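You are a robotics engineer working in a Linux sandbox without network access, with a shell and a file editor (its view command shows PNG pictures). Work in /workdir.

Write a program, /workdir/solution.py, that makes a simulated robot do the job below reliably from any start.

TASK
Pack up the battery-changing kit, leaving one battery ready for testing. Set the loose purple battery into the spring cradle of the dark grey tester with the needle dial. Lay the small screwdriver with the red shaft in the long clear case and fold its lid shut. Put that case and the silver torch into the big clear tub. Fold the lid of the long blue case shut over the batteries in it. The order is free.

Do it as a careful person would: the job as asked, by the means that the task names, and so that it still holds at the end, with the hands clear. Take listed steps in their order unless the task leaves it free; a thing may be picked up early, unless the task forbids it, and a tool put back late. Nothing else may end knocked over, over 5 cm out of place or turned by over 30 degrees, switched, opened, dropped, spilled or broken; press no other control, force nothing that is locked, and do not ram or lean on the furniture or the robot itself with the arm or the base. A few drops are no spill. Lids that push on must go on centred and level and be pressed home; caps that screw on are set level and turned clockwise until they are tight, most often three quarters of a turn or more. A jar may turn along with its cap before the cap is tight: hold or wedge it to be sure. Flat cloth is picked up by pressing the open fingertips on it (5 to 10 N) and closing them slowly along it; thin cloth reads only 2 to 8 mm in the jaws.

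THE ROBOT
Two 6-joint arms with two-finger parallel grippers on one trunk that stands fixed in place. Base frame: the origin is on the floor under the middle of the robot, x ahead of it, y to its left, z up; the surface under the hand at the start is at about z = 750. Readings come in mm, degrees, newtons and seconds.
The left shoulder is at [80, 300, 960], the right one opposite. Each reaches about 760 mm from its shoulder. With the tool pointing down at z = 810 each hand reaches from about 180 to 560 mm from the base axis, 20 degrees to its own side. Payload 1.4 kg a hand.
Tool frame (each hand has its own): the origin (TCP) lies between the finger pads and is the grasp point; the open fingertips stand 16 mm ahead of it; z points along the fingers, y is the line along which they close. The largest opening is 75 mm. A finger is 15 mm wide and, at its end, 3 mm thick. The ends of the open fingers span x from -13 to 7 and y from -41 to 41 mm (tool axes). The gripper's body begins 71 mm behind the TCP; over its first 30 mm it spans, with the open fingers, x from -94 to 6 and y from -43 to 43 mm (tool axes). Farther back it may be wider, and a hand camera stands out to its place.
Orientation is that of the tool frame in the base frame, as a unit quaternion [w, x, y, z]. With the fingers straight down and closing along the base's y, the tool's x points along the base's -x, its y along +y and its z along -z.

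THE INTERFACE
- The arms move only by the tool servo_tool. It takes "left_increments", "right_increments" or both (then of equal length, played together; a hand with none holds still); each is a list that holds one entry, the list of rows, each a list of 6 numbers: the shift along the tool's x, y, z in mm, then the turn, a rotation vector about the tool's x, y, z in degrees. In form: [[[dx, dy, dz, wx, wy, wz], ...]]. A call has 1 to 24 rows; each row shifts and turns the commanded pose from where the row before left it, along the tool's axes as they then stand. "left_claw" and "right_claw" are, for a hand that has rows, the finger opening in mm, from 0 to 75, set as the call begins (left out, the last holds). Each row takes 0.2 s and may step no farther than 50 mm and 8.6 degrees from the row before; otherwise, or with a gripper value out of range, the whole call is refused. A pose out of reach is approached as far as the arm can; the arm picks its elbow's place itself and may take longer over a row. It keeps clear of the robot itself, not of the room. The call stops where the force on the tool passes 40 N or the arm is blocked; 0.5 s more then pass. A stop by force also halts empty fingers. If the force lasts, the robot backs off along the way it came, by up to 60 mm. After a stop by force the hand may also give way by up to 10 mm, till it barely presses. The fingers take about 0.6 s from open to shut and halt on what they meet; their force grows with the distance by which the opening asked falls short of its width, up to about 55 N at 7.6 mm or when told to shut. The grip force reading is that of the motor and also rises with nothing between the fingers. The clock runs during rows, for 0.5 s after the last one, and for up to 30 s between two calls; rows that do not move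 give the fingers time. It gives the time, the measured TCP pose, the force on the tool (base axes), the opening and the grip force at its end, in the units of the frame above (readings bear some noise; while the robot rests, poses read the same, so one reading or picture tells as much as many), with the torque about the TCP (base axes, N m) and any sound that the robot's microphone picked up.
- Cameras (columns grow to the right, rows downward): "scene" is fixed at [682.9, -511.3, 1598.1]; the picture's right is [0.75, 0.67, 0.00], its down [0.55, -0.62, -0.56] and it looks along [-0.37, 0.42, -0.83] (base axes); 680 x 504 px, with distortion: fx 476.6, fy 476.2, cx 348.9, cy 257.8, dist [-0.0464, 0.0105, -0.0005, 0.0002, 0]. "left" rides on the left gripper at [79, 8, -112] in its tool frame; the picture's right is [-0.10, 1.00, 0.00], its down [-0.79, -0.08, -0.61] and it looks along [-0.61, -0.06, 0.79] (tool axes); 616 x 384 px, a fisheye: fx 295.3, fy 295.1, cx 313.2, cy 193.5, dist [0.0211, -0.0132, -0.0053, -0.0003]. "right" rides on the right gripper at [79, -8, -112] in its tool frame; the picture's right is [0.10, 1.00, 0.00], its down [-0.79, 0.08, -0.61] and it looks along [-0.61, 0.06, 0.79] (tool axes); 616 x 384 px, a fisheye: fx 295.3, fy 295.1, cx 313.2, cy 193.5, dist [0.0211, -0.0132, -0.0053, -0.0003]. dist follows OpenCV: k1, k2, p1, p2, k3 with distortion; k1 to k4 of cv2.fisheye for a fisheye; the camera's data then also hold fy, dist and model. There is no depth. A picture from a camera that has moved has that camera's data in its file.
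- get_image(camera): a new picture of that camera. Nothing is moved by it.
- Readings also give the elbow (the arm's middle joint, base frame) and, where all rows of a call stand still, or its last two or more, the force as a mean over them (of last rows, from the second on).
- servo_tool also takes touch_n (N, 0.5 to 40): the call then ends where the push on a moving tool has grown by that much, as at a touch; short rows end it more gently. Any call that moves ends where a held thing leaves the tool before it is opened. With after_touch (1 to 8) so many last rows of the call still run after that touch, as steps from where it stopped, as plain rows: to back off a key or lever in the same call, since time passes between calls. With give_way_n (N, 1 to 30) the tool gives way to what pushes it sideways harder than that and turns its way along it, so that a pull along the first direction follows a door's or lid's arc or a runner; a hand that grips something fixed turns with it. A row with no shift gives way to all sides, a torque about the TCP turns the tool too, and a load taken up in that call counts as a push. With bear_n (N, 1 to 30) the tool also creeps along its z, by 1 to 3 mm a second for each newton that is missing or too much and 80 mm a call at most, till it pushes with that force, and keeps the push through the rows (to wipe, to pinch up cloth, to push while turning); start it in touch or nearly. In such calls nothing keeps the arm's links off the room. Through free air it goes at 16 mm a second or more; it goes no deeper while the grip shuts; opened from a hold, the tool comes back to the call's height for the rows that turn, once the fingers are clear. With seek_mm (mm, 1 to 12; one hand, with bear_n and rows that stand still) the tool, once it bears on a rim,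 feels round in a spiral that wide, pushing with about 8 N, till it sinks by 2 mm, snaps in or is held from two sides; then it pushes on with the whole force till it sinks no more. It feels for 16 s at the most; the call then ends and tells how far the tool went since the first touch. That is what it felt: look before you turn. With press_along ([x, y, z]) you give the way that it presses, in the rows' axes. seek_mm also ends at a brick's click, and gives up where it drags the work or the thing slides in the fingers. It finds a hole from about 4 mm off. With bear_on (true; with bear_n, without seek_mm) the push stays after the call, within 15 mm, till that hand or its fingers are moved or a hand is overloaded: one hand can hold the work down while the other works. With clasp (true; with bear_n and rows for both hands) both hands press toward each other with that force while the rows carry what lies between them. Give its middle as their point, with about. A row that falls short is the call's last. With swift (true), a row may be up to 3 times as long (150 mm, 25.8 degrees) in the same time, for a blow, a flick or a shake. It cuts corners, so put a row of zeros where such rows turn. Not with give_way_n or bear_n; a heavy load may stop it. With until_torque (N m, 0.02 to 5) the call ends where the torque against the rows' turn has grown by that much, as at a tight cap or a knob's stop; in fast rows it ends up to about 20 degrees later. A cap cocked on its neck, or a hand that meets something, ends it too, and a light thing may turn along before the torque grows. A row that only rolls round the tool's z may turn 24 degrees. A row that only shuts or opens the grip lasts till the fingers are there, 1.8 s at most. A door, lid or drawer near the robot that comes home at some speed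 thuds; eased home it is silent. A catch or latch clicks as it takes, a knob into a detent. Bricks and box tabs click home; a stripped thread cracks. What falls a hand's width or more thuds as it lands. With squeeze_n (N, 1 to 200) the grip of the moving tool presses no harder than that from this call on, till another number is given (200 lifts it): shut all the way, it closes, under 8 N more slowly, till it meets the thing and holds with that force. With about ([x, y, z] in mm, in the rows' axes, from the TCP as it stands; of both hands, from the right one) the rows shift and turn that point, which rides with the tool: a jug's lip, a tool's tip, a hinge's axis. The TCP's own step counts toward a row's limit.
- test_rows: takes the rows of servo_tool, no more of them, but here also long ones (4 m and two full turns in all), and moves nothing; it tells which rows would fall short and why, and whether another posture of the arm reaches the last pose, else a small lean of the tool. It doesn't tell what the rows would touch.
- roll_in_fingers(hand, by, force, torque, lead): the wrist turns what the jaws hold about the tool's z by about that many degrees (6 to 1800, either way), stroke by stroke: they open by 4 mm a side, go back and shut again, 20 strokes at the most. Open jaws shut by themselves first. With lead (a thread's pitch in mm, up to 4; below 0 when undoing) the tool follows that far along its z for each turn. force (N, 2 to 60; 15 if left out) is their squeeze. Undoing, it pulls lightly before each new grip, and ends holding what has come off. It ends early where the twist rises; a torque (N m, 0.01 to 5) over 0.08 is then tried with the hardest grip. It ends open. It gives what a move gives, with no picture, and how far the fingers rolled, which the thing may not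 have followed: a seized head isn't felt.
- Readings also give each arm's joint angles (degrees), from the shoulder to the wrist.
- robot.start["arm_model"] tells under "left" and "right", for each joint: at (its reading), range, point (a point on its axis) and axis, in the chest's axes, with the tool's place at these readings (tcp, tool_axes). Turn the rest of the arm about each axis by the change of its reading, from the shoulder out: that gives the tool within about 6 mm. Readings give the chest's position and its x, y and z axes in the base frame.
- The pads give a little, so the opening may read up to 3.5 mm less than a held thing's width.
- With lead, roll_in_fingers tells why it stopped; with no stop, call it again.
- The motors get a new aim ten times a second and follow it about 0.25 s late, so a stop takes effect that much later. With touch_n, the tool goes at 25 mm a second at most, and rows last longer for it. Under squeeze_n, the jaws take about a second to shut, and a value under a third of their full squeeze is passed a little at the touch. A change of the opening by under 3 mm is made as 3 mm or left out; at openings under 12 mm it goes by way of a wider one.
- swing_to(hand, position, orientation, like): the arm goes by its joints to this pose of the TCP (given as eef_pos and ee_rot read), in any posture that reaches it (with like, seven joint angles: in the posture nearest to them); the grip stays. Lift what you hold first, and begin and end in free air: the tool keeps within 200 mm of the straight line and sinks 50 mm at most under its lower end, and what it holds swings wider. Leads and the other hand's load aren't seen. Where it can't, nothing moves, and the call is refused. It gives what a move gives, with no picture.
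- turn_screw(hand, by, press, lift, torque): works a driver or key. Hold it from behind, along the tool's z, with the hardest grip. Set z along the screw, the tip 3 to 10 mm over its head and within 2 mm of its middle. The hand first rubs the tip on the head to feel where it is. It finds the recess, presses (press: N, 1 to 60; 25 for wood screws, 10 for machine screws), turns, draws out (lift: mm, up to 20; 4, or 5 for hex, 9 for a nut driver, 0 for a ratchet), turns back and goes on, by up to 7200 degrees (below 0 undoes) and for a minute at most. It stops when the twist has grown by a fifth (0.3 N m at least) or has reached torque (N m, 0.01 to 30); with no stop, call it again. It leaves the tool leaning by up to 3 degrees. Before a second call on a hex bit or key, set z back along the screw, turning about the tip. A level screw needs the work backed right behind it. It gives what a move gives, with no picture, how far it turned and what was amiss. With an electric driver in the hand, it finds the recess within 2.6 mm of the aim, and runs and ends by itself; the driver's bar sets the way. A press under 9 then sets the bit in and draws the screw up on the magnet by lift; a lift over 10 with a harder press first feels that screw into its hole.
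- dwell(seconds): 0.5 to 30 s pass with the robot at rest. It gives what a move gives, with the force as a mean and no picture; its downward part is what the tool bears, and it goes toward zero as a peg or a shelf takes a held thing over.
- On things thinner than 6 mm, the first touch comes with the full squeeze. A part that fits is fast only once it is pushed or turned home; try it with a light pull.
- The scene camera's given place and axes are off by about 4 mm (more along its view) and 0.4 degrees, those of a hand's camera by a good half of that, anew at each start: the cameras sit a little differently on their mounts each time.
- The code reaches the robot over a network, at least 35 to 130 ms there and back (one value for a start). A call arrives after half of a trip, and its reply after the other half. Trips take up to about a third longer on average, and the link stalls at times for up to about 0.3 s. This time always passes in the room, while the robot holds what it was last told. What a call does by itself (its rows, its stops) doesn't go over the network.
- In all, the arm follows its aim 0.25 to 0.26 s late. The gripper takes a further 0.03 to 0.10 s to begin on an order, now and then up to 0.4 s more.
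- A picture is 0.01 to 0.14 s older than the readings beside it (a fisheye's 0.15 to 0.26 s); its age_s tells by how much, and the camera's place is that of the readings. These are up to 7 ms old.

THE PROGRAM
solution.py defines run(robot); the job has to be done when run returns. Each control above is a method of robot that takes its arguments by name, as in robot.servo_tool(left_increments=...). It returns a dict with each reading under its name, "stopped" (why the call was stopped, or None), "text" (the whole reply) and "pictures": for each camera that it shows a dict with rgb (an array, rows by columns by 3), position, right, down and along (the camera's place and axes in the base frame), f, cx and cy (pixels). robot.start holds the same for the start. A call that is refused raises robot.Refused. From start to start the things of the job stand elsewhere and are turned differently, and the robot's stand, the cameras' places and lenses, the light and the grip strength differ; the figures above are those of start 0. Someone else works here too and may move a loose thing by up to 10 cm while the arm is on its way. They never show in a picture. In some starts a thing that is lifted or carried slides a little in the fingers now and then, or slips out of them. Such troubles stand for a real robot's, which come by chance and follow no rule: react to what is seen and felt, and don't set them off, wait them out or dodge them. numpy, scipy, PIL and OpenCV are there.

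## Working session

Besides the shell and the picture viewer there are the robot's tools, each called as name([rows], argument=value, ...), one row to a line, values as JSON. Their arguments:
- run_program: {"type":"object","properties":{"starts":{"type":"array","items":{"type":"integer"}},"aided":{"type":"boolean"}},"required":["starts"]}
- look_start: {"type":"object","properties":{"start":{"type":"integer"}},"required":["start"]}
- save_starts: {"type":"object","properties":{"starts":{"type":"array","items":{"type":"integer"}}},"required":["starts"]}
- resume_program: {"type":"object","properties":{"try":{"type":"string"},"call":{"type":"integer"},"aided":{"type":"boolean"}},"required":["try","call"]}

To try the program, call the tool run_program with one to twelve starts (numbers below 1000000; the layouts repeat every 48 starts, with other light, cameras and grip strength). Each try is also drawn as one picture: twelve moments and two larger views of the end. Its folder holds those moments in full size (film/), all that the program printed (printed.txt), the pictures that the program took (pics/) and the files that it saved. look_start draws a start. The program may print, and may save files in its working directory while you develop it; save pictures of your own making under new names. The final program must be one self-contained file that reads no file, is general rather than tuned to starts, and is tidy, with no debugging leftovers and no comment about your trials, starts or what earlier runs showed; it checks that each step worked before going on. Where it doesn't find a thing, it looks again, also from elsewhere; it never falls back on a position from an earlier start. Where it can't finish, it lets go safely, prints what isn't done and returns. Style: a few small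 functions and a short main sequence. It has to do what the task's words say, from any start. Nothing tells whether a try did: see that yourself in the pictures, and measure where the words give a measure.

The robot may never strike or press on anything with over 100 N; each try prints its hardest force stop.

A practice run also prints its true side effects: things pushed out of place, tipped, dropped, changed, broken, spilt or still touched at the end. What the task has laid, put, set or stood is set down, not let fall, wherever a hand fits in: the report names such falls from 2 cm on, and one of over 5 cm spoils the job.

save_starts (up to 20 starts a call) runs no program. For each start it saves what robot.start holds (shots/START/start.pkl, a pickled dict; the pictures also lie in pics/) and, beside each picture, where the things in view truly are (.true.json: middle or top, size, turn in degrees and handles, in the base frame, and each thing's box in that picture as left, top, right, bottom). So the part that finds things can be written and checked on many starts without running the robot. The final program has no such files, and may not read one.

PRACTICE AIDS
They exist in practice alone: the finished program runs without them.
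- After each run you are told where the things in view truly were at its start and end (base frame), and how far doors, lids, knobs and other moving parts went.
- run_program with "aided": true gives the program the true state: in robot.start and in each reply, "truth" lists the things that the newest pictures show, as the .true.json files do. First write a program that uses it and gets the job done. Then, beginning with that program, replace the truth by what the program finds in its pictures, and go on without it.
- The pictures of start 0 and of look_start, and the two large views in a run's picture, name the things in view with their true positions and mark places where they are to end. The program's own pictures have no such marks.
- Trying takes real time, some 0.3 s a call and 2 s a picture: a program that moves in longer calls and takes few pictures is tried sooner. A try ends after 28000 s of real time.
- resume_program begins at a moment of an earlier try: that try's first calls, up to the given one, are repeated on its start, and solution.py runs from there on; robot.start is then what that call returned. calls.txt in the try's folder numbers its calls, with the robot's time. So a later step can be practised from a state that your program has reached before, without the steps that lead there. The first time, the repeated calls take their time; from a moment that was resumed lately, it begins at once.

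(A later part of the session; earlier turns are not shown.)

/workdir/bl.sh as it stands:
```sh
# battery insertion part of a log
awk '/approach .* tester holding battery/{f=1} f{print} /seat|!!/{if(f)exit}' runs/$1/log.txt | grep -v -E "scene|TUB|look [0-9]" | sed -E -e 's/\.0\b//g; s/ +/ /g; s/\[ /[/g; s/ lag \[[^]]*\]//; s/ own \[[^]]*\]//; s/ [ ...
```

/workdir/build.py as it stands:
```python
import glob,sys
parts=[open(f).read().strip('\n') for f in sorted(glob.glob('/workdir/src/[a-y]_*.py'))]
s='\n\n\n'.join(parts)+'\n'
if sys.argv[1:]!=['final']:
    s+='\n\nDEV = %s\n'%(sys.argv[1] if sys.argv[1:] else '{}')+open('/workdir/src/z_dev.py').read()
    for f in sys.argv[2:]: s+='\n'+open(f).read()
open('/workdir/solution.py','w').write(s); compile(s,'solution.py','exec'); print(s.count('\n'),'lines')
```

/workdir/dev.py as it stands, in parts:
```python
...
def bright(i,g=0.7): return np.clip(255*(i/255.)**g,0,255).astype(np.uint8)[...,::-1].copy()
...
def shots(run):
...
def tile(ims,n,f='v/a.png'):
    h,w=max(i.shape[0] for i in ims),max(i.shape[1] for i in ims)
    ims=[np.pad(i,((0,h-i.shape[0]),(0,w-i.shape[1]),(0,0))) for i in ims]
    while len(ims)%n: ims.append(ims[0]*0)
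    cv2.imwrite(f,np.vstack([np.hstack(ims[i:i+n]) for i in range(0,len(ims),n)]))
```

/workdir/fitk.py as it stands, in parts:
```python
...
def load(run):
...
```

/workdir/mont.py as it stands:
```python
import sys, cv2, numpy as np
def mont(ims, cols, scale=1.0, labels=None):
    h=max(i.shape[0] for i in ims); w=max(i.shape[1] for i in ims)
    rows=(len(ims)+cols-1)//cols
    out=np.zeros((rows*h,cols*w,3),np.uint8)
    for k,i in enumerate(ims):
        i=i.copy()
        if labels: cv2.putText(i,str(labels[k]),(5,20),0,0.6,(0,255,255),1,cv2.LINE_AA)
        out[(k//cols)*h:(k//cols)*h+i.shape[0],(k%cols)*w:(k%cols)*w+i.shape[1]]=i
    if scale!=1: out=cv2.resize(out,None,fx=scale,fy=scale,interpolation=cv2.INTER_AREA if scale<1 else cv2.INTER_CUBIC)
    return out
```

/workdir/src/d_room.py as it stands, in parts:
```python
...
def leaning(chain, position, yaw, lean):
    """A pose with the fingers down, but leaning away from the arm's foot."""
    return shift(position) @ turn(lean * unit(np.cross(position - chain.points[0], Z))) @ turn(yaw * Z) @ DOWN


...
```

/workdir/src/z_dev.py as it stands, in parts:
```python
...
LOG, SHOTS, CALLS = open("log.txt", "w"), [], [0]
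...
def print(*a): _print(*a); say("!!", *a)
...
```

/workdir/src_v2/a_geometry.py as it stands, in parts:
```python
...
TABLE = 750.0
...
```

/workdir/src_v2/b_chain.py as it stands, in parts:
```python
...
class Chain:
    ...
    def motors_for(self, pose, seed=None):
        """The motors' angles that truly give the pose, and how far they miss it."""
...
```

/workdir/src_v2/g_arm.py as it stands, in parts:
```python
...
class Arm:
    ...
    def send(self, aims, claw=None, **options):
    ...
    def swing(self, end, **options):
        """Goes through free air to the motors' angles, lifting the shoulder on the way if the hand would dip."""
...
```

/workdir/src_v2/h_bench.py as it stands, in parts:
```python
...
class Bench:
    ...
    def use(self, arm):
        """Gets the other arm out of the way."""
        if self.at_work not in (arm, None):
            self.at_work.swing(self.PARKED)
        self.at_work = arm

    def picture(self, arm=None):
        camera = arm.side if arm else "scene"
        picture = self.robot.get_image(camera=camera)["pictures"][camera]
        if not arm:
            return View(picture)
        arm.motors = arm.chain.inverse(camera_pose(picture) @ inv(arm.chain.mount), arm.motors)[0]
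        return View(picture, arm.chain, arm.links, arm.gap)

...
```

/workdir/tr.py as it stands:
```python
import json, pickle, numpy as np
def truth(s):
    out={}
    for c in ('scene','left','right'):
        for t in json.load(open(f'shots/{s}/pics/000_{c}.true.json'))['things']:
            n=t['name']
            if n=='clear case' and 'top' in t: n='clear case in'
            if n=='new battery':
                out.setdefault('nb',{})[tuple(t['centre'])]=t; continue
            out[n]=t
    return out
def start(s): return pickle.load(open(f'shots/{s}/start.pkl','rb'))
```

```bash
cd /workdir; ls runs | tail -30; bash bl.sh 015_start14; echo ------; bash bl.sh 015_start5
```

```text
004_start1
005_start0
005_start12
005_start7
006_start15
007_start20
008_start1
009_start1
010_start1
011_start1
012_start0
012_start1
013_start1
014_start1
015_start10
015_start11
015_start12
015_start13
015_start14
015_start2
015_start3
015_start5
015_start6
015_start7
015_start8
015_start9
 approach left tester holding battery cost 7.4 goal (592.5 69.3 788.5) x [40.3 87 -28.5] z [43.2 -45.5 -77.9]
 #87 (579.7 81.8 915.2) F [0.2 -0.4 1.6] gap 12.9 26.4 battery>595,83,908,-90/33 | inhand [-7.9 8 -5.8] yaw 1 span 33/28
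 search ['TESTER'] (597.5 58.6 750) yaw -91.1 agree 0.9 moved [-0.3 0.2 -0.4]
 #90 (577.9 84.1 812.8) F [-4.4 2.5 2.7] gap 12.9 26.9 battery>592,84,805,-91/34 | inhand [-6.6 7 -5.2] yaw 0 span 34/28
 search ['TESTER'] (597.6 58.7 750) yaw -91.1 agree 0.8 moved [0.1 0.1 0 ]
 settled [1.4 -0.3 1 -0.1 -0.3 -0.3]
 #92 (590.7 68.5 792.4) F [-7.7 3.8 2.9] gap 12.9 25.9 battery>606,70,785,-90/34 | inhand [-8.1 7.9 -5.9] yaw 1 span 34/28
 #93 (592.3 71.4 794.4) F [-0.7 -0.2 -0.3] gap 12.9 26.2 inhand [-4.8 5.3 -5.2] yaw 0 span 34/28
 settled [-0.5 0.8 -0.2 0.1 0.3 -0 ]
 #94 (592.2 68.5 789.3) F [-1.7 0.5 2.5] gap 12.9 26.4 battery>606,69,782,-90/34 | inhand [-7.2 6.9 -4.7] yaw 1 span 34/28
 settled [0.7 0.2 1.6 -0.1 -0.2 -0.1]
 #95 (589.9 61 786.7) F [-5.4 3.7 -0.2] gap 12.9 26.4 battery>604,63,778,-90/34 | inhand [-8.2 6.2 -6.3] yaw 1 span 34/28
 #96 (596.1 64.2 783.3) F [-1.5 -0.4 2.2] gap 12.9 26 battery>608,59,777,-91/20 | tester>606,60,760,-89 | tester sprin>0.3 | battery test>642,63,764,-89/27 | inhand [-3.9
 #97 (590.2 65.9 775.2) F [-2 1.1 5.3] gap 12.9 26.5 battery>604,62,771,-89/19 | tester>604,62,760,-90 | tester sprin>2.9 | battery test>640,65,764,-90/27 | inhand [-4.9 
 pressed 4 [-2.2 0.7 -4.7 0.1 1.2 1 ]
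 #98 (590.6 65.5 777.9) F [-3.6 2.4 0.4] gap 12.9 26.1 
 #99 (594.7 65.1 781) F [-2.1 0.1 0.4] gap 19 0 battery>608,62,771,-89/19 | tester>607,62,760,-89 | battery test>643,65,764,-89/27
 #100 (577.5 88.5 796.2) F [4.2 -1.6 -2.1] gap 19 0 battery>600,67,771,-92/19 | tester>599,67,760,-92 | battery test>636,68,764,-92/27
 search ['TESTER'] (594.2 63 750) yaw -94.4 agree 0.7 moved [-3.4 4.3 -3.3]
 #102 (575 102.2 789.9) F [0.6 -1.6 -2.5] gap 8 0.1 
 #103 (575.4 98.6 791.4) F [-1.8 1.4 0 ] gap 8 0.2 
 #104 (578.6 101.7 793.2) F [-3.2 -0.2 1.5] gap 8 0.1 
 #105 (578.2 98.9 793.2) F [0.5 0.3 2.4] gap 8 0.2 
 #106 (577.4 102.7 791.1) F [1.1 -0.4 2.8] gap 8 0 
 settled [-0.6 0.9 -1 0 0 0.1]
 #107 (583.5 90.7 785) F [-4.1 1.9 2 ] gap 8 0.4 battery>603,64,771,-91/19 | tester>602,64,760,-91 | battery test>638,66,764,-91/27
 #108 (584 93.7 781.4) F [1.1 0.5 6 ] gap 8 0.1 
 pressed 6 [0.2 1.7 -2.2 -0.4 1.1 1.5]
 #109 (584.2 92.3 784.7) F [-2.1 -0.1 0.6] gap 8 0.1 
 #110 (577.2 100.8 789.6) F [3.9 -1.7 -2.2] gap 8 0.1 
 #111 (575.3 81.2 793.4) F [-1.9 1.8 0.6] gap 8 0.2 
 #112 (577.4 83.8 794.1) F [-0.7 0.5 2.3] gap 8 0.1 
 #113 (576.4 81.5 793.3) F [0.8 -0.1 1.7] gap 8 0.1 
 settled [0.4 0 1.1 -0.1 -0.1 0.1]
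 #114 (582.5 72.6 785) F [-4.4 3 3.3] gap 8 0.2 battery>605,62,770,-91/20 | tester>604,62,760,-91 | battery test>640,64,764,-91/27
 #115 (579.5 76 779) F [-0.6 0.2 7.4] gap 8.4 0.9 battery>604,62,767,-91/20
 pressed 6 [-3.2 1.7 -4.7 -0.2 1.7 1.4]
 #116 (580.3 74 783.2) F [0.6 1.2 -2.2] gap 8 0 
 #117 (576.2 83.2 791.5) F [4.2 -0.9 -2.5] gap 8 0 
 #118 (577.4 83.6 913.2) F [-0.6 -0.7 -1.1] gap 74.9 0.1 
 search ['TESTER'] (597.8 58.4 750) yaw -92 agree 0.9 moved [3.6 -4.6 2.4]
 search ['BATTERY'] (597.9 50.8 760) yaw -90.8 agree 0.8 moved [0.1 -6.6 1.2]
 seat [(-2.1), (-4.6)] [0.1 -6.6 0 0 0 1.2]
------
 approach left tester holding battery cost 4.6 goal (646 306.4 790.3) x [17.5 98.4 -2.8] z [42.1 -10 -90.2]
 #83 (632.1 311.2 916.2) F [7.6 -0.5 1.6] gap 12.9 31 battery>641,315,906,-87/33 | inhand [-7 3.2 -2.5] yaw 0 span 33/27
 #84 (635.5 308.2 917.2) F [-1.5 -1.3 1.3] gap 12.9 31.2 battery>644,313,908,-89/33 | inhand [-8.4 2.8 -1.7] yaw 1 span 33/28
 search ['TESTER'] (650.8 298.3 750) yaw -90.4 agree 0.9 moved [-0.3 -0.1 0 ]
 #87 (631 310.4 815.6) F [-1.8 -0.2 0.2] gap 12.9 31.7 battery>640,312,806,-90/33 | inhand [-5.3 3.8 -1.3] yaw 1 span 33/28
 search ['TESTER'] (650.6 298.5 750) yaw -90.7 agree 0.9 moved [-0.2 0.2 -0.4]
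 #89 (630.5 311.7 813.3) F [1.2 -0.3 -0.7] gap 12.9 31.7 battery>639,311,802,-91/33 | inhand [-2.6 2.9 -2 ] yaw -0 span 33/28
 #90 (630.6 308.3 816.6) F [-1.6 0.4 -1.8] gap 12.9 31.4 battery>639,311,806,-90/33 | inhand [-6 2.6 -2.3] yaw 1 span 33/28
 #91 (633.5 311.7 820) F [8.4 -0.3 -2.4] gap 12.9 31.1 battery>642,311,809,-90/33 | inhand [-2.6 2.9 -1.7] yaw 1 span 33/28
 settled [1.3 0.6 0.8 -0 -0.1 0 ]
 #92 (646.7 306.9 796.8) F [-10 0.6 0.9] gap 12.9 31.6 battery>656,310,787,-90/34 | inhand [-6.7 3.5 -2.1] yaw 0 span 34/28
 #93 (645.4 305.7 796.5) F [-5.2 0.5 1.3] gap 12.9 31.4 battery>654,308,786,-90/33 | inhand [-5.7 2.7 -2.2] yaw 1 span 33/28
 settled [-0.3 -0.2 0.1 -0 -0 0.1]
 #94 (643.8 308.4 787.9) F [-5.5 -0.6 1.5] gap 12.9 31 battery>653,308,778,-91/33 | inhand [-3.4 4.1 -1.2] yaw -0 span 33/28
 #95 (645.4 304.9 789.2) F [10.1 -0.6 -2.7] gap 12.9 31.3 inhand [-5.9 1.9 -3.9] yaw 1 span 34/28
 #96 (644.1 308 787.7) F [4.1 -0.6 -1.1] gap 12.9 31.1 inhand [-3.4 2.5 -1.4] yaw -0 span 33/28
 settled [-1.5 -0.2 -2.6 -0 0.5 -0.1]
 #97 (645.9 296.8 790.9) F [-1.3 0 -2.4] gap 12.9 31.2 battery>655,300,780,-90/32 | inhand [-6.5 3 -2.9] yaw 1 span 32/28
 #98 (649.5 301.7 785.5) F [-6.9 -2.3 2.2] gap 12.9 31.2 battery>659,296,777,-91/20 | tester>654,297,760,-88 | tester sprin>0.5 | battery test>689,301,764,-88/27 | inhand
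 #99 (647.8 301.2 783.2) F [-0.3 -0.6 4.4] gap 12.9 31.5 battery>657,297,774,-90/19 | tester sprin>2 | inhand [-2.7 4 -1.2] yaw 0 span 19/15
 pressed 4 [2.2 -1.9 2 -0.1 -0.4 0.5]
 #100 (648.6 300.1 785.1) F [5.7 -0.5 -0.6] gap 12.9 31.3 
 #101 (648.4 299.4 784.5) F [-1 0.7 0.4] gap 18.9 0.1 tester sprin>1.6
 #102 (631.1 315.4 802.5) F [4.8 0.6 -2.1] gap 18.9 0 battery>655,297,775,-90/20 | tester>652,299,760,-89
 search ['TESTER'] (648.7 296.2 750) yaw -90.3 agree 0.7 moved [-2 -2.3 0.4]
 #104 (633.5 321.9 800.6) F [-6.8 -0.5 1.6] gap 8.1 0.1 
 #105 (633.4 319 799.1) F [-3.2 0 1.1] gap 8.1 0.1 
 settled [0.2 -0.1 0.5 0.2 0.1 0.2]
 #106 (639.5 313.9 789.2) F [-11 0.1 2.2] gap 8.1 0.1 battery>659,296,774,-89/22 | tester>654,297,760,-89
 #107 (630 318.6 775.5) F [0.2 0.5 5.2] gap 8.1 0.3 battery>658,296,772,-90/26 | tester sprin>2 | battery test>691,300,764,-89/27
 pressed 6 [-8.6 3.3 -11.1 0.1 2.6 1.5]
 #108 (630.8 318.4 777.4) F [0.4 -0.4 0.3] gap 8.1 0.1 tester>657,297,760,-90 | battery test>693,300,764,-90/27
 #109 (633.8 320.3 795.1) F [-2.7 -0.8 -1.8] gap 8.1 0.1 
 #110 (631.7 300.9 798.1) F [6.8 1.7 -0.5] gap 8.1 0.2 
 #111 (636 304.2 802.8) F [6.8 1.3 -1.9] gap 8.1 0.1 
 #112 (634.5 301.4 799.2) F [6.3 1.3 -0.5] gap 8.1 0.1 
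 settled [1.2 0.2 0.7 -0.1 -0.3 0.1]
 #113 (638.2 295.5 787.1) F [-7 -0.6 1 ] gap 8.1 0.1 
 #114 (630.9 300.2 774.6) F [0.6 0.3 5.8] gap 8.1 0.4 
 pressed 6 [-7.7 2.1 -11.7 0.3 2.5 1.4]
 #115 (632.3 299.8 777.4) F [5.8 0.4 -0.4] gap 8.1 0 battery>660,296,771,-90/27
 #116 (633.5 302.7 795.2) F [2.5 0.6 -1.2] gap 8.1 0.1 
 #117 (631.8 309.1 916.1) F [0.4 0.4 -2 ] gap 74.7 0 
 search ['TESTER'] (654.4 294 750) yaw -90.5 agree 0.9 moved [5.7 -2.2 -0.2]
 search ['BATTERY'] (657.6 288.1 760) yaw -88.9 agree 0.7 moved [3.2 -4.9 1.6]
 seat [(-11.0), (-11.6)] [3.2 -4.9 0 0 0 1.6]
```

```bash
cd /workdir; python3 -c "
from tr import truth
import json
for k,v in truth(5).items(): print(k, json.dumps(v)[:420])
"; nproc; free -m
```

```text
doubtful battery {"name": "doubtful battery", "centre": [556.0, 414.0, 757.0], "size": [50.0, 14.0, 14.0], "yaw": 77.0, "tilt": 0, "foot_top_z": [750.0, 764.0], "box": [627, 244, 638, 259]}
tester cradle {"name": "tester cradle", "top": [654.0, 301.0, 760.0], "size": [52.0, 16.0], "yaw": -90.0}
small screwdriver {"name": "small screwdriver", "centre": [340.0, 357.0, 757.0], "size": [140.0, 14.0, 14.0], "yaw": 75.0, "tilt": 0, "foot_top_z": [750.0, 764.0]}
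clear case in {"name": "clear case", "top": [492.0, 329.0, 754.0], "size": [204.0, 60.0], "yaw": -175.0}
clear case lid {"name": "clear case lid", "centre": [496.0, 286.0, 804.0], "handles": [[496.0, 286.0, 841.0]], "moves": "turns", "axis": [1.0, 0.09, 0.0], "pivot": [495.0, 295.0, 769.0], "now": 95.0, "shut_open": [0.0, 95.0], "box": [598, 205, 646, 305]}
clear case {"name": "clear case", "centre": [492.0, 329.0, 759.0], "size": [212.0, 68.0, 19.0], "yaw": -175.0, "tilt": 0, "foot_top_z": [750.0, 769.0], "box": [602, 194, 646, 275]}
clear plastic tub {"name": "clear plastic tub", "centre": [612.0, 75.0, 808.0], "size": [269.0, 279.0, 116.0], "yaw": 86.0, "tilt": 0, "foot_top_z": [750.0, 866.0], "box": [450, 212, 637, 385]}
torch {"name": "torch", "centre": [329.0, 44.0, 772.0], "size": [167.0, 44.0, 44.0], "yaw": 72.0, "tilt": 0, "foot_top_z": [750.0, 794.0], "handles": [[322.0, 22.0, 768.0]], "box": [573, 55, 645, 164]}
blue case lid {"name": "blue case lid", "centre": [533.0, -186.0, 808.0], "handles": [[530.0, -186.0, 849.0]], "moves": "turns", "axis": [0.0, 1.0, 0.0], "pivot": [528.0, -186.0, 770.0], "now": 90.0, "shut_open": [0.0, 95.0], "box": [314, 219, 508, 303]}
blue case {"name": "blue case", "centre": [490.0, -186.0, 760.0], "size": [200.0, 74.0, 20.0], "yaw": -90.0, "tilt": 0, "foot_top_z": [750.0, 770.0], "box": [318, 154, 507, 242]}
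2
               total        used        free      shared  buff/cache   available
Mem:            3984         352        3095          13         757        3632
Swap:              0           0           0Traceback (most recent call last):
  File "<string>", line 4, in <module>
    for k,v in truth(5).items(): print(k, json.dumps(v)[:420])
                                          ~~~~~~~~~~^^^
    return _default_encoder.encode(obj)
           ~~~~~~~~~~~~~~~~~~~~~~~^^^^^
    chunks = self.iterencode(o, _one_shot=True)
    return _iterencode(o, 0)
TypeError: keys must be str, int, float, bool or None, not tuple
```

```bash
cd /workdir; for s in 5 14; do grep -n -E "look [0-9]+|==|approach" runs/015_start$s/log.txt | cut -c1-110 | awk '/load_battery/{f=1} /stow_case/{if(f&&c++>0)exit} f' | head -24; done
```

```text
93:== state load_battery at call 69
94:== load_battery t 193.4 call 69
95: approach left battery holding None cost 0.0 goal (552.7 407.6 768.6) x [-19.5 -90.6 -37.5] z [  7.9  36.6 
97:   look 26 (#71) own [0.03, -0.02, -0.09, -0.02, -0.02, -0.04] matches 276 0.2s
101:   look 28 (#74) own [0.18, 0.14, -0.1, 0.01, 0.04, -0.07] matches 94 0.2s
113: approach left tester holding battery cost 4.6 goal (646.0 306.4 790.3) x [17.5 98.4 -2.8] z [ 42.1 -10.  
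116:   look 29 (#85) own [0.02, 0.54, 0.21, 0.02, -0.07, 0.11] matches 188 0.3s
120:   look 31 (#88) own [0.12, 0.39, -0.09, 0.03, 0.0, 0.1] matches 87 0.2s
140:   look 32 (#103) own [0.11, -0.14, 0.25, -0.05, 0.0, 0.02] matches 17 0.2s
160:   look 33 (#118) own [0.19, 0.12, 0.08, 0.01, -0.04, 0.11] matches 156 0.2s
167:== state stow_case at call 118
102:== state load_battery at call 74
103:== load_battery t 193.1 call 74
104: approach left battery holding None cost 0.0 goal (567.3 236.1 766.3) x [-44.9  59.2 -66.9] z [ 40.5 -53.3
106:   look 26 (#76) own [0.15, 0.15, 0.05, -0.05, 0.0, 0.07] matches 83 0.2s
111:   look 28 (#79) own [-0.22, -0.4, 0.02, -0.02, 0.01, -0.02] matches 34 0.2s
122: approach left tester holding battery cost 7.4 goal (592.5 69.3 788.5) x [ 40.3  87.  -28.5] z [ 43.2 -45.
124:   look 29 (#88) own [0.56, 0.32, 0.51, -0.07, -0.15, 0.09] matches 155 0.3s
129:   look 31 (#91) own [0.06, 0.03, -0.0, 0.01, -0.01, 0.03] matches 77 0.2s
144:   look 32 (#101) own [-0.06, -0.12, -0.05, -0.0, -0.0, -0.01] matches 28 0.2s
167:   look 33 (#119) own [0.33, 0.25, -0.11, 0.02, -0.12, 0.02] matches 198 0.3s
174:== state stow_case at call 119
```

```bash
cd /workdir; cat > t44.py <<'E'
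from dev import *
ims=[]
for s in (5,14):
    st,S=pickle.load(open('runs/015_start%d/shots.pkl'%s,'rb'))
    for i in (31,32,33):
        im=bright(S[i]['lens']['rgb'].astype(np.float32))
        ims.append(cv2.resize(im[100:300,190:440],None,fx=2.4,fy=2.4,interpolation=cv2.INTER_CUBIC))
tile(ims,3)
E
python3 t44.py
```

```text
(no output)
```

View /workdir/v/a.png

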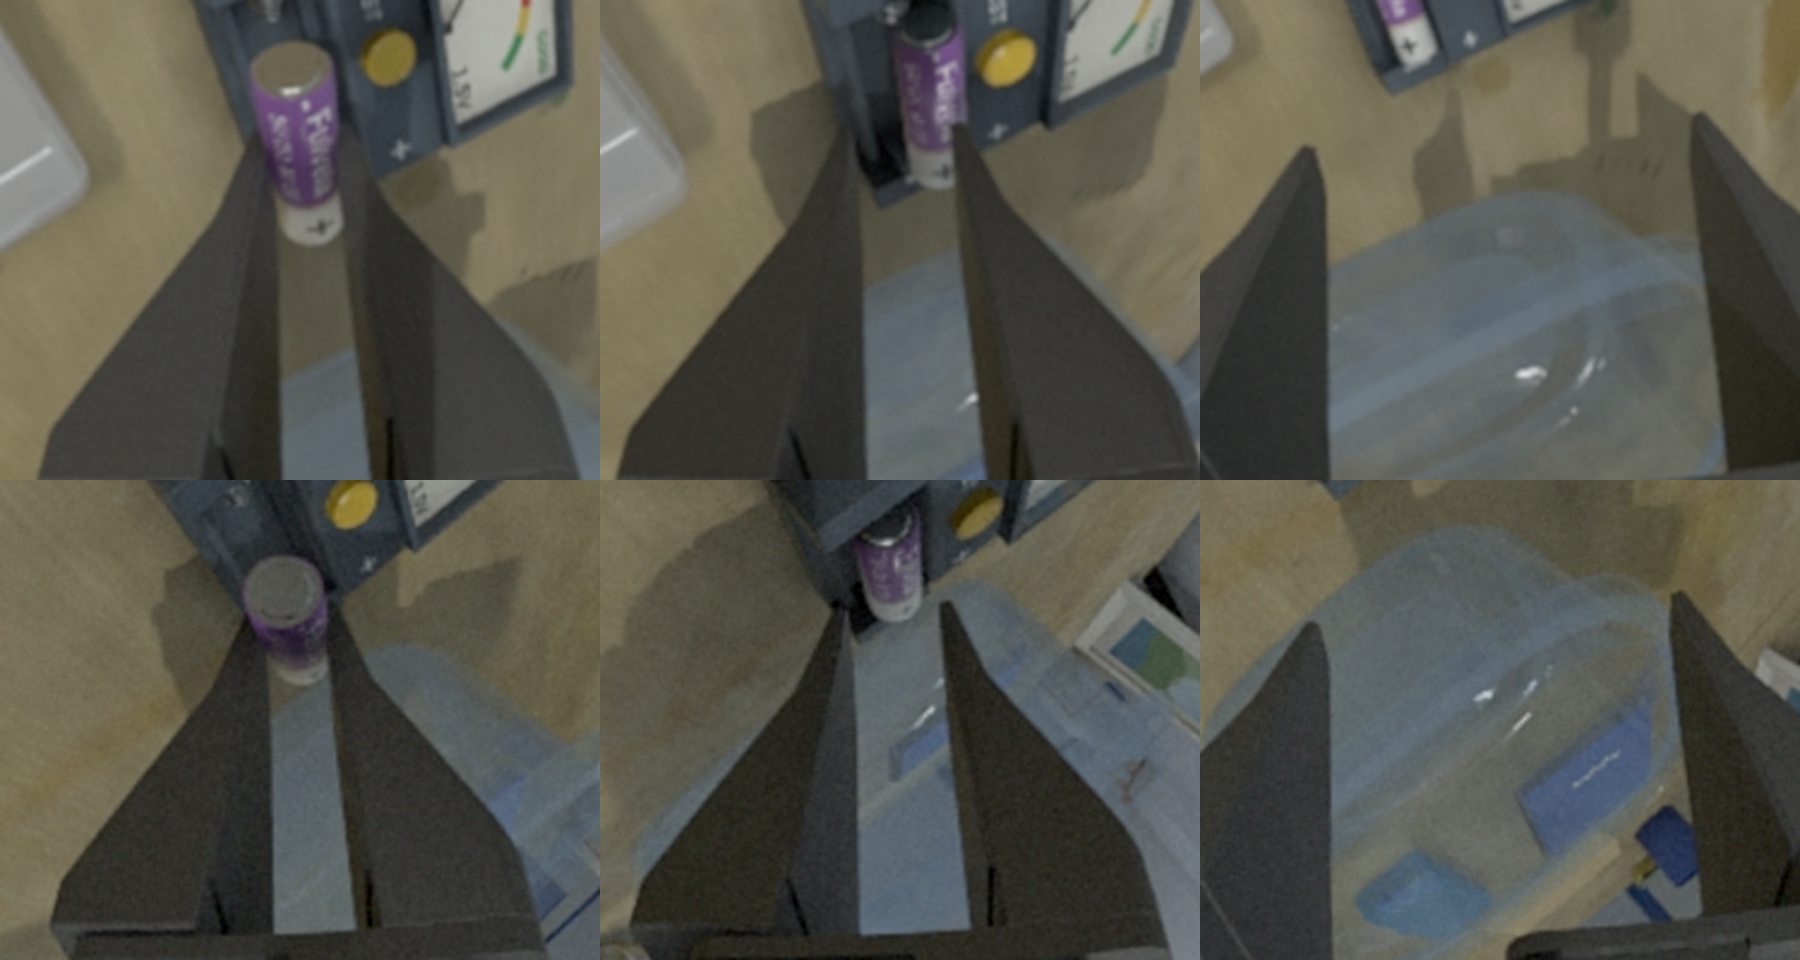

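```bash
cd /workdir; cat > ex5.py <<'E'
def exp(bench):
    rec=[]
    for arm in bench.arms:
        bench.use(arm)
        s=1 if arm.side=='left' else -1
        pose=leaning(arm.chain,np.array([bench.tester.pose[0,3]-30,s*200,TABLE+165]),10,22)
        q0=arm.chain.motors_for(pose)[0]
        arm.swing(q0); 
        def shot(tag):
            v=bench.picture(arm); rec.append((arm.side,tag,len(SHOTS)-1,arm.motors.copy(),arm.aim.copy()))
        shot('base')
        def go(j,d,n):
            e=np.eye(6)[j]*d; arm.send([arm.aim+e*(i+1)/n for i in range(n)]+[arm.aim+e]*2)
        for d,n in [(2,6)]+[(-0.25,1)]*6+[(0.25,1)]*6+[(-2,6),(-6,2),(6,2),(-3,1),(3,1),(-10,8),(10,8)]:
            go(0,d,n); shot('J1 %g/%d'%(d,n))
        if arm.side=='left':
          for j in range(1,6):
            for d in (-2.5,2.5) if j<3 else (-3,3):
                go(j,d,4); shot('J%d %g'%(j+1,d))
            go(j,-1.5,3); shot('J%d %g'%(j+1,-1.5)); go(j,1.5,3); shot('J%d %g'%(j+1,1.5))
    pickle.dump(rec,open('rec.pkl','wb'))
E
python3 build.py "dict(steps=['exp'],tries=1)" ex5.py; python3 fake.py - 0 1
```

```text
1607 lines
0 ok ['screw:l', 'batte:l', 'batte:l', 'clear:l', 'clear:r', 'torch:r'] sim 36+204 calls 120 cpu 3.9
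1 ok ['screw:l', 'batte:l', 'clear:l', 'torch:r'] sim 38+164 calls 94 cpu 2.3
```

run_program(starts=[5,14,9], aided=true)

```text
start 5: the program ran to its end; ended at 52 s after 26 calls; force stops 0; side effects: none; picture: runs/016_start5/film.png
truly, at the start (base frame, mm): doubtful battery middle [556.0, 414.0, 757.0], turned 77.0 degrees; tester cradle top [654.0, 301.0, 760.0], turned -90.0 degrees; small screwdriver middle [340.0, 357.0, 757.0], turned 75.0 degrees; clear case top [492.0, 329.0, 754.0], turned -175.0 degrees; clear case lid middle [496.0, 286.0, 804.0], turned to 95.0 degrees (shut 0.0, open 95.0); clear case middle [492.0, 329.0, 759.0], turned -175.0 degrees; clear plastic tub middle [612.0, 75.0, 808.0], turned 86.0 degrees; torch middle [329.0, 44.0, 772.0], turned 72.0 degrees; blue case lid middle [533.0, -186.0, 808.0], turned to 90.0 degrees (shut 0.0, open 95.0); blue case middle [490.0, -186.0, 760.0], turned -90.0 degrees; new battery middle [470.0, -120.0, 761.0], turned -88.0 degrees; new battery middle [486.0, -122.0, 761.0], turned -91.0 degrees; new battery middle [503.0, -128.0, 761.0], turned 94.0 degrees; notebook middle [680.0, -430.0, 756.0], turned -6.0 degrees
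truly, at the end (base frame, mm): doubtful battery middle [556.0, 414.0, 757.0], turned 77.0 degrees; tester cradle top [654.0, 301.0, 760.0], turned -90.0 degrees; small screwdriver middle [340.0, 357.0, 757.0], turned 75.0 degrees; clear case top [492.0, 329.0, 754.0], turned -175.0 degrees; clear case lid middle [496.0, 286.0, 804.0], turned to 95.0 degrees (shut 0.0, open 95.0); clear case middle [492.0, 329.0, 759.0], turned -175.0 degrees; clear plastic tub middle [612.0, 75.0, 808.0], turned 86.0 degrees; torch middle [329.0, 44.0, 772.0], turned 72.0 degrees; blue case lid middle [533.0, -186.0, 808.0], turned to 90.0 degrees (shut 0.0, open 95.0); test button middle [678.0, 304.0, 773.0], slid to -0.0 (shut 0.0, open 3.0); battery tester middle [690.0, 304.0, 764.0], turned -90.0 degrees; new battery middle [486.0, -122.0, 761.0], turned -91.0 degrees; new battery middle [503.0, -128.0, 761.0], turned 94.0 degrees; new battery middle [470.0, -120.0, 761.0], turned -88.0 degrees; plush bee middle [767.0, 517.0, 778.0]; pink case lid middle [986.0, 113.0, 777.0], turned to -0.0 degrees (shut 0.0, open 95.0)
truly, parts that move: clear case lid turns from 0 (shut) to 95 (open) degrees: 95 at the start, 95 to 95 on the way, 95 at the end; blue case lid turns from 0 (shut) to 95 (open) degrees: 90 at the start, 90 to 90 on the way, 90 at the end; tester cradle spring slides from 0 (shut) to 6 (open) mm: -0 at the start, -0 to -0 on the way, -0 at the end; test button slides from 0 (shut) to 3 (open) mm: -0 at the start, -0 to -0 on the way, -0 at the end; reverse button slides from 0 (shut) to 2 (open) mm: -0 at the start, -0 to -0 on the way, -0 at the end; forward button slides from 0 (shut) to 2 (open) mm: -0 at the start, -0 to -0 on the way, -0 at the end; pink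 case lid turns from 0 (shut) to 95 (open) degrees: -0 at the start, -0 to -0 on the way, -0 at the end
exp: the left arm fell short of a pose

start 14: the program ran to its end; ended at 156 s after 150 calls; force stops 0; side effects: none; picture: runs/016_start14/film.png
truly, at the start (base frame, mm): doubtful battery middle [577.0, 233.0, 757.0], turned -52.0 degrees; tester cradle top [604.0, 62.0, 760.0], turned -90.0 degrees; small screwdriver middle [302.0, 11.0, 757.0], turned -124.0 degrees; clear case top [446.0, 125.0, 754.0], turned -116.0 degrees; clear case lid middle [485.0, 106.0, 804.0], turned to 95.0 degrees (shut 0.0, open 95.0); clear case middle [446.0, 125.0, 759.0], turned -116.0 degrees; clear plastic tub middle [549.0, -145.0, 808.0], turned -179.0 degrees; torch middle [304.0, -280.0, 772.0], turned 73.0 degrees; blue case lid middle [483.0, -425.0, 808.0], turned to 90.0 degrees (shut 0.0, open 95.0); new battery middle [420.0, -359.0, 761.0], turned -88.0 degrees; new battery middle [436.0, -361.0, 761.0], turned -91.0 degrees; new battery middle [453.0, -367.0, 761.0], turned 94.0 degrees; blue case middle [440.0, -425.0, 760.0], turned -90.0 degrees; notebook middle [630.0, -480.0, 756.0], turned -6.0 degrees; test button middle [628.0, 65.0, 773.0], slid to -0.0 (shut 0.0, open 3.0); battery tester middle [640.0, 65.0, 764.0], turned -90.0 degrees
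truly, at the end (base frame, mm): doubtful battery middle [577.0, 233.0, 757.0], turned -52.0 degrees; tester cradle top [604.0, 62.0, 760.0], turned -90.0 degrees; small screwdriver middle [302.0, 11.0, 757.0], turned -124.0 degrees; clear case top [446.0, 125.0, 754.0], turned -116.0 degrees; clear case lid middle [485.0, 106.0, 804.0], turned to 95.0 degrees (shut 0.0, open 95.0); clear case middle [446.0, 125.0, 759.0], turned -116.0 degrees; clear plastic tub middle [566.0, -194.0, 808.0], turned -179.0 degrees; torch middle [304.0, -280.0, 772.0], turned 73.0 degrees; blue case lid middle [483.0, -425.0, 808.0], turned to 90.0 degrees (shut 0.0, open 95.0); new battery middle [453.0, -367.0, 761.0], turned 94.0 degrees; new battery middle [436.0, -361.0, 761.0], turned -91.0 degrees; new battery middle [420.0, -359.0, 761.0], turned -88.0 degrees; test button middle [628.0, 65.0, 773.0], slid to -0.0 (shut 0.0, open 3.0); battery tester middle [640.0, 65.0, 764.0], turned -90.0 degrees; blue case middle [440.0, -425.0, 760.0], turned -90.0 degrees; tester cradle spring middle [604.0, 87.0, 767.0], slid to -0.0 (shut 0.0, open 6.0)
truly, parts that move: clear case lid turns from 0 (shut) to 95 (open) degrees: 95 at the start, 95 to 95 on the way, 95 at the end; blue case lid turns from 0 (shut) to 95 (open) degrees: 90 at the start, 90 to 90 on the way, 90 at the end; test button slides from 0 (shut) to 3 (open) mm: -0 at the start, -0 to -0 on the way, -0 at the end; reverse button slides from 0 (shut) to 2 (open) mm: -0 at the start, -0 to -0 on the way, -0 at the end; forward button slides from 0 (shut) to 2 (open) mm: -0 at the start, -0 to -0 on the way, -0 at the end; tester cradle spring slides from 0 (shut) to 6 (open) mm: -0 at the start, -0 to -0 on the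 way, -0 at the end; tester needle turns from -50 (shut) to 50 (open) degrees: -50 at the start, -50 to -50 on the way, -50 at the end

start 9: the program ran to its end; ended at 165 s after 150 calls; force stops 0; side effects: none; picture: runs/016_start9/film.png
truly, at the start (base frame, mm): doubtful battery middle [515.0, 384.0, 757.0], turned 61.0 degrees; tester cradle top [554.0, 292.0, 760.0], turned -90.0 degrees; small screwdriver middle [240.0, 350.0, 757.0], turned 68.0 degrees; clear case top [368.0, 351.0, 754.0], turned 79.0 degrees; clear case lid middle [326.0, 360.0, 804.0], turned to 95.0 degrees (shut 0.0, open 95.0); clear case middle [368.0, 351.0, 759.0], turned 79.0 degrees; clear plastic tub middle [516.0, 71.0, 808.0], turned 176.0 degrees; torch middle [212.0, 110.0, 772.0], turned -89.0 degrees; blue case lid middle [433.0, -195.0, 808.0], turned to 90.0 degrees (shut 0.0, open 95.0); blue case middle [390.0, -195.0, 760.0], turned -90.0 degrees; new battery middle [403.0, -137.0, 761.0], turned 94.0 degrees; new battery middle [386.0, -131.0, 761.0], turned -91.0 degrees; new battery middle [370.0, -129.0, 761.0], turned -88.0 degrees; notebook middle [580.0, -430.0, 756.0], turned -6.0 degrees; remote control middle [562.0, 640.0, 763.0], turned -86.0 degrees; yellow duster middle [473.0, -692.0, 751.0], its own corners [[363.0, -599.0, 751.0], [378.0, -796.0, 752.0], [576.0, -781.0, 752.0], [561.0, -585.0, 752.0]], 100% lying open
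truly, at the end (base frame, mm): doubtful battery middle [515.0, 384.0, 757.0], turned 61.0 degrees; tester cradle top [554.0, 292.0, 760.0], turned -90.0 degrees; small screwdriver middle [240.0, 350.0, 757.0], turned 68.0 degrees; clear case top [368.0, 351.0, 754.0], turned 79.0 degrees; clear case lid middle [326.0, 360.0, 804.0], turned to 95.0 degrees (shut 0.0, open 95.0); clear case middle [368.0, 351.0, 759.0], turned 79.0 degrees; clear plastic tub middle [455.0, 124.0, 808.0], turned 176.0 degrees; torch middle [212.0, 110.0, 772.0], turned -89.0 degrees; blue case lid middle [433.0, -195.0, 808.0], turned to 90.0 degrees (shut 0.0, open 95.0); new battery middle [403.0, -137.0, 761.0], turned 94.0 degrees; blue case middle [390.0, -195.0, 760.0], turned -90.0 degrees; new battery middle [386.0, -131.0, 761.0], turned -91.0 degrees; new battery middle [370.0, -129.0, 761.0], turned -88.0 degrees; notebook middle [580.0, -430.0, 756.0], turned -6.0 degrees; remote control middle [562.0, 640.0, 763.0], turned -86.0 degrees; plastic pot plant middle [564.0, 734.0, 823.0], turned -90.0 degrees
truly, parts that move: clear case lid turns from 0 (shut) to 95 (open) degrees: 95 at the start, 95 to 95 on the way, 95 at the end; blue case lid turns from 0 (shut) to 95 (open) degrees: 90 at the start, 90 to 90 on the way, 90 at the end; tester cradle spring slides from 0 (shut) to 6 (open) mm: -0 at the start, -0 to -0 on the way, -0 at the end; test button slides from 0 (shut) to 3 (open) mm: -0 at the start, -0 to -0 on the way, -0 at the end; reverse button slides from 0 (shut) to 2 (open) mm: -0 at the start, -0 to -0 on the way, -0 at the end; pink case lid turns from 0 (shut) to 95 (open) degrees: -0 at the start, -0 to -0 on the way, -0 at the end
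```

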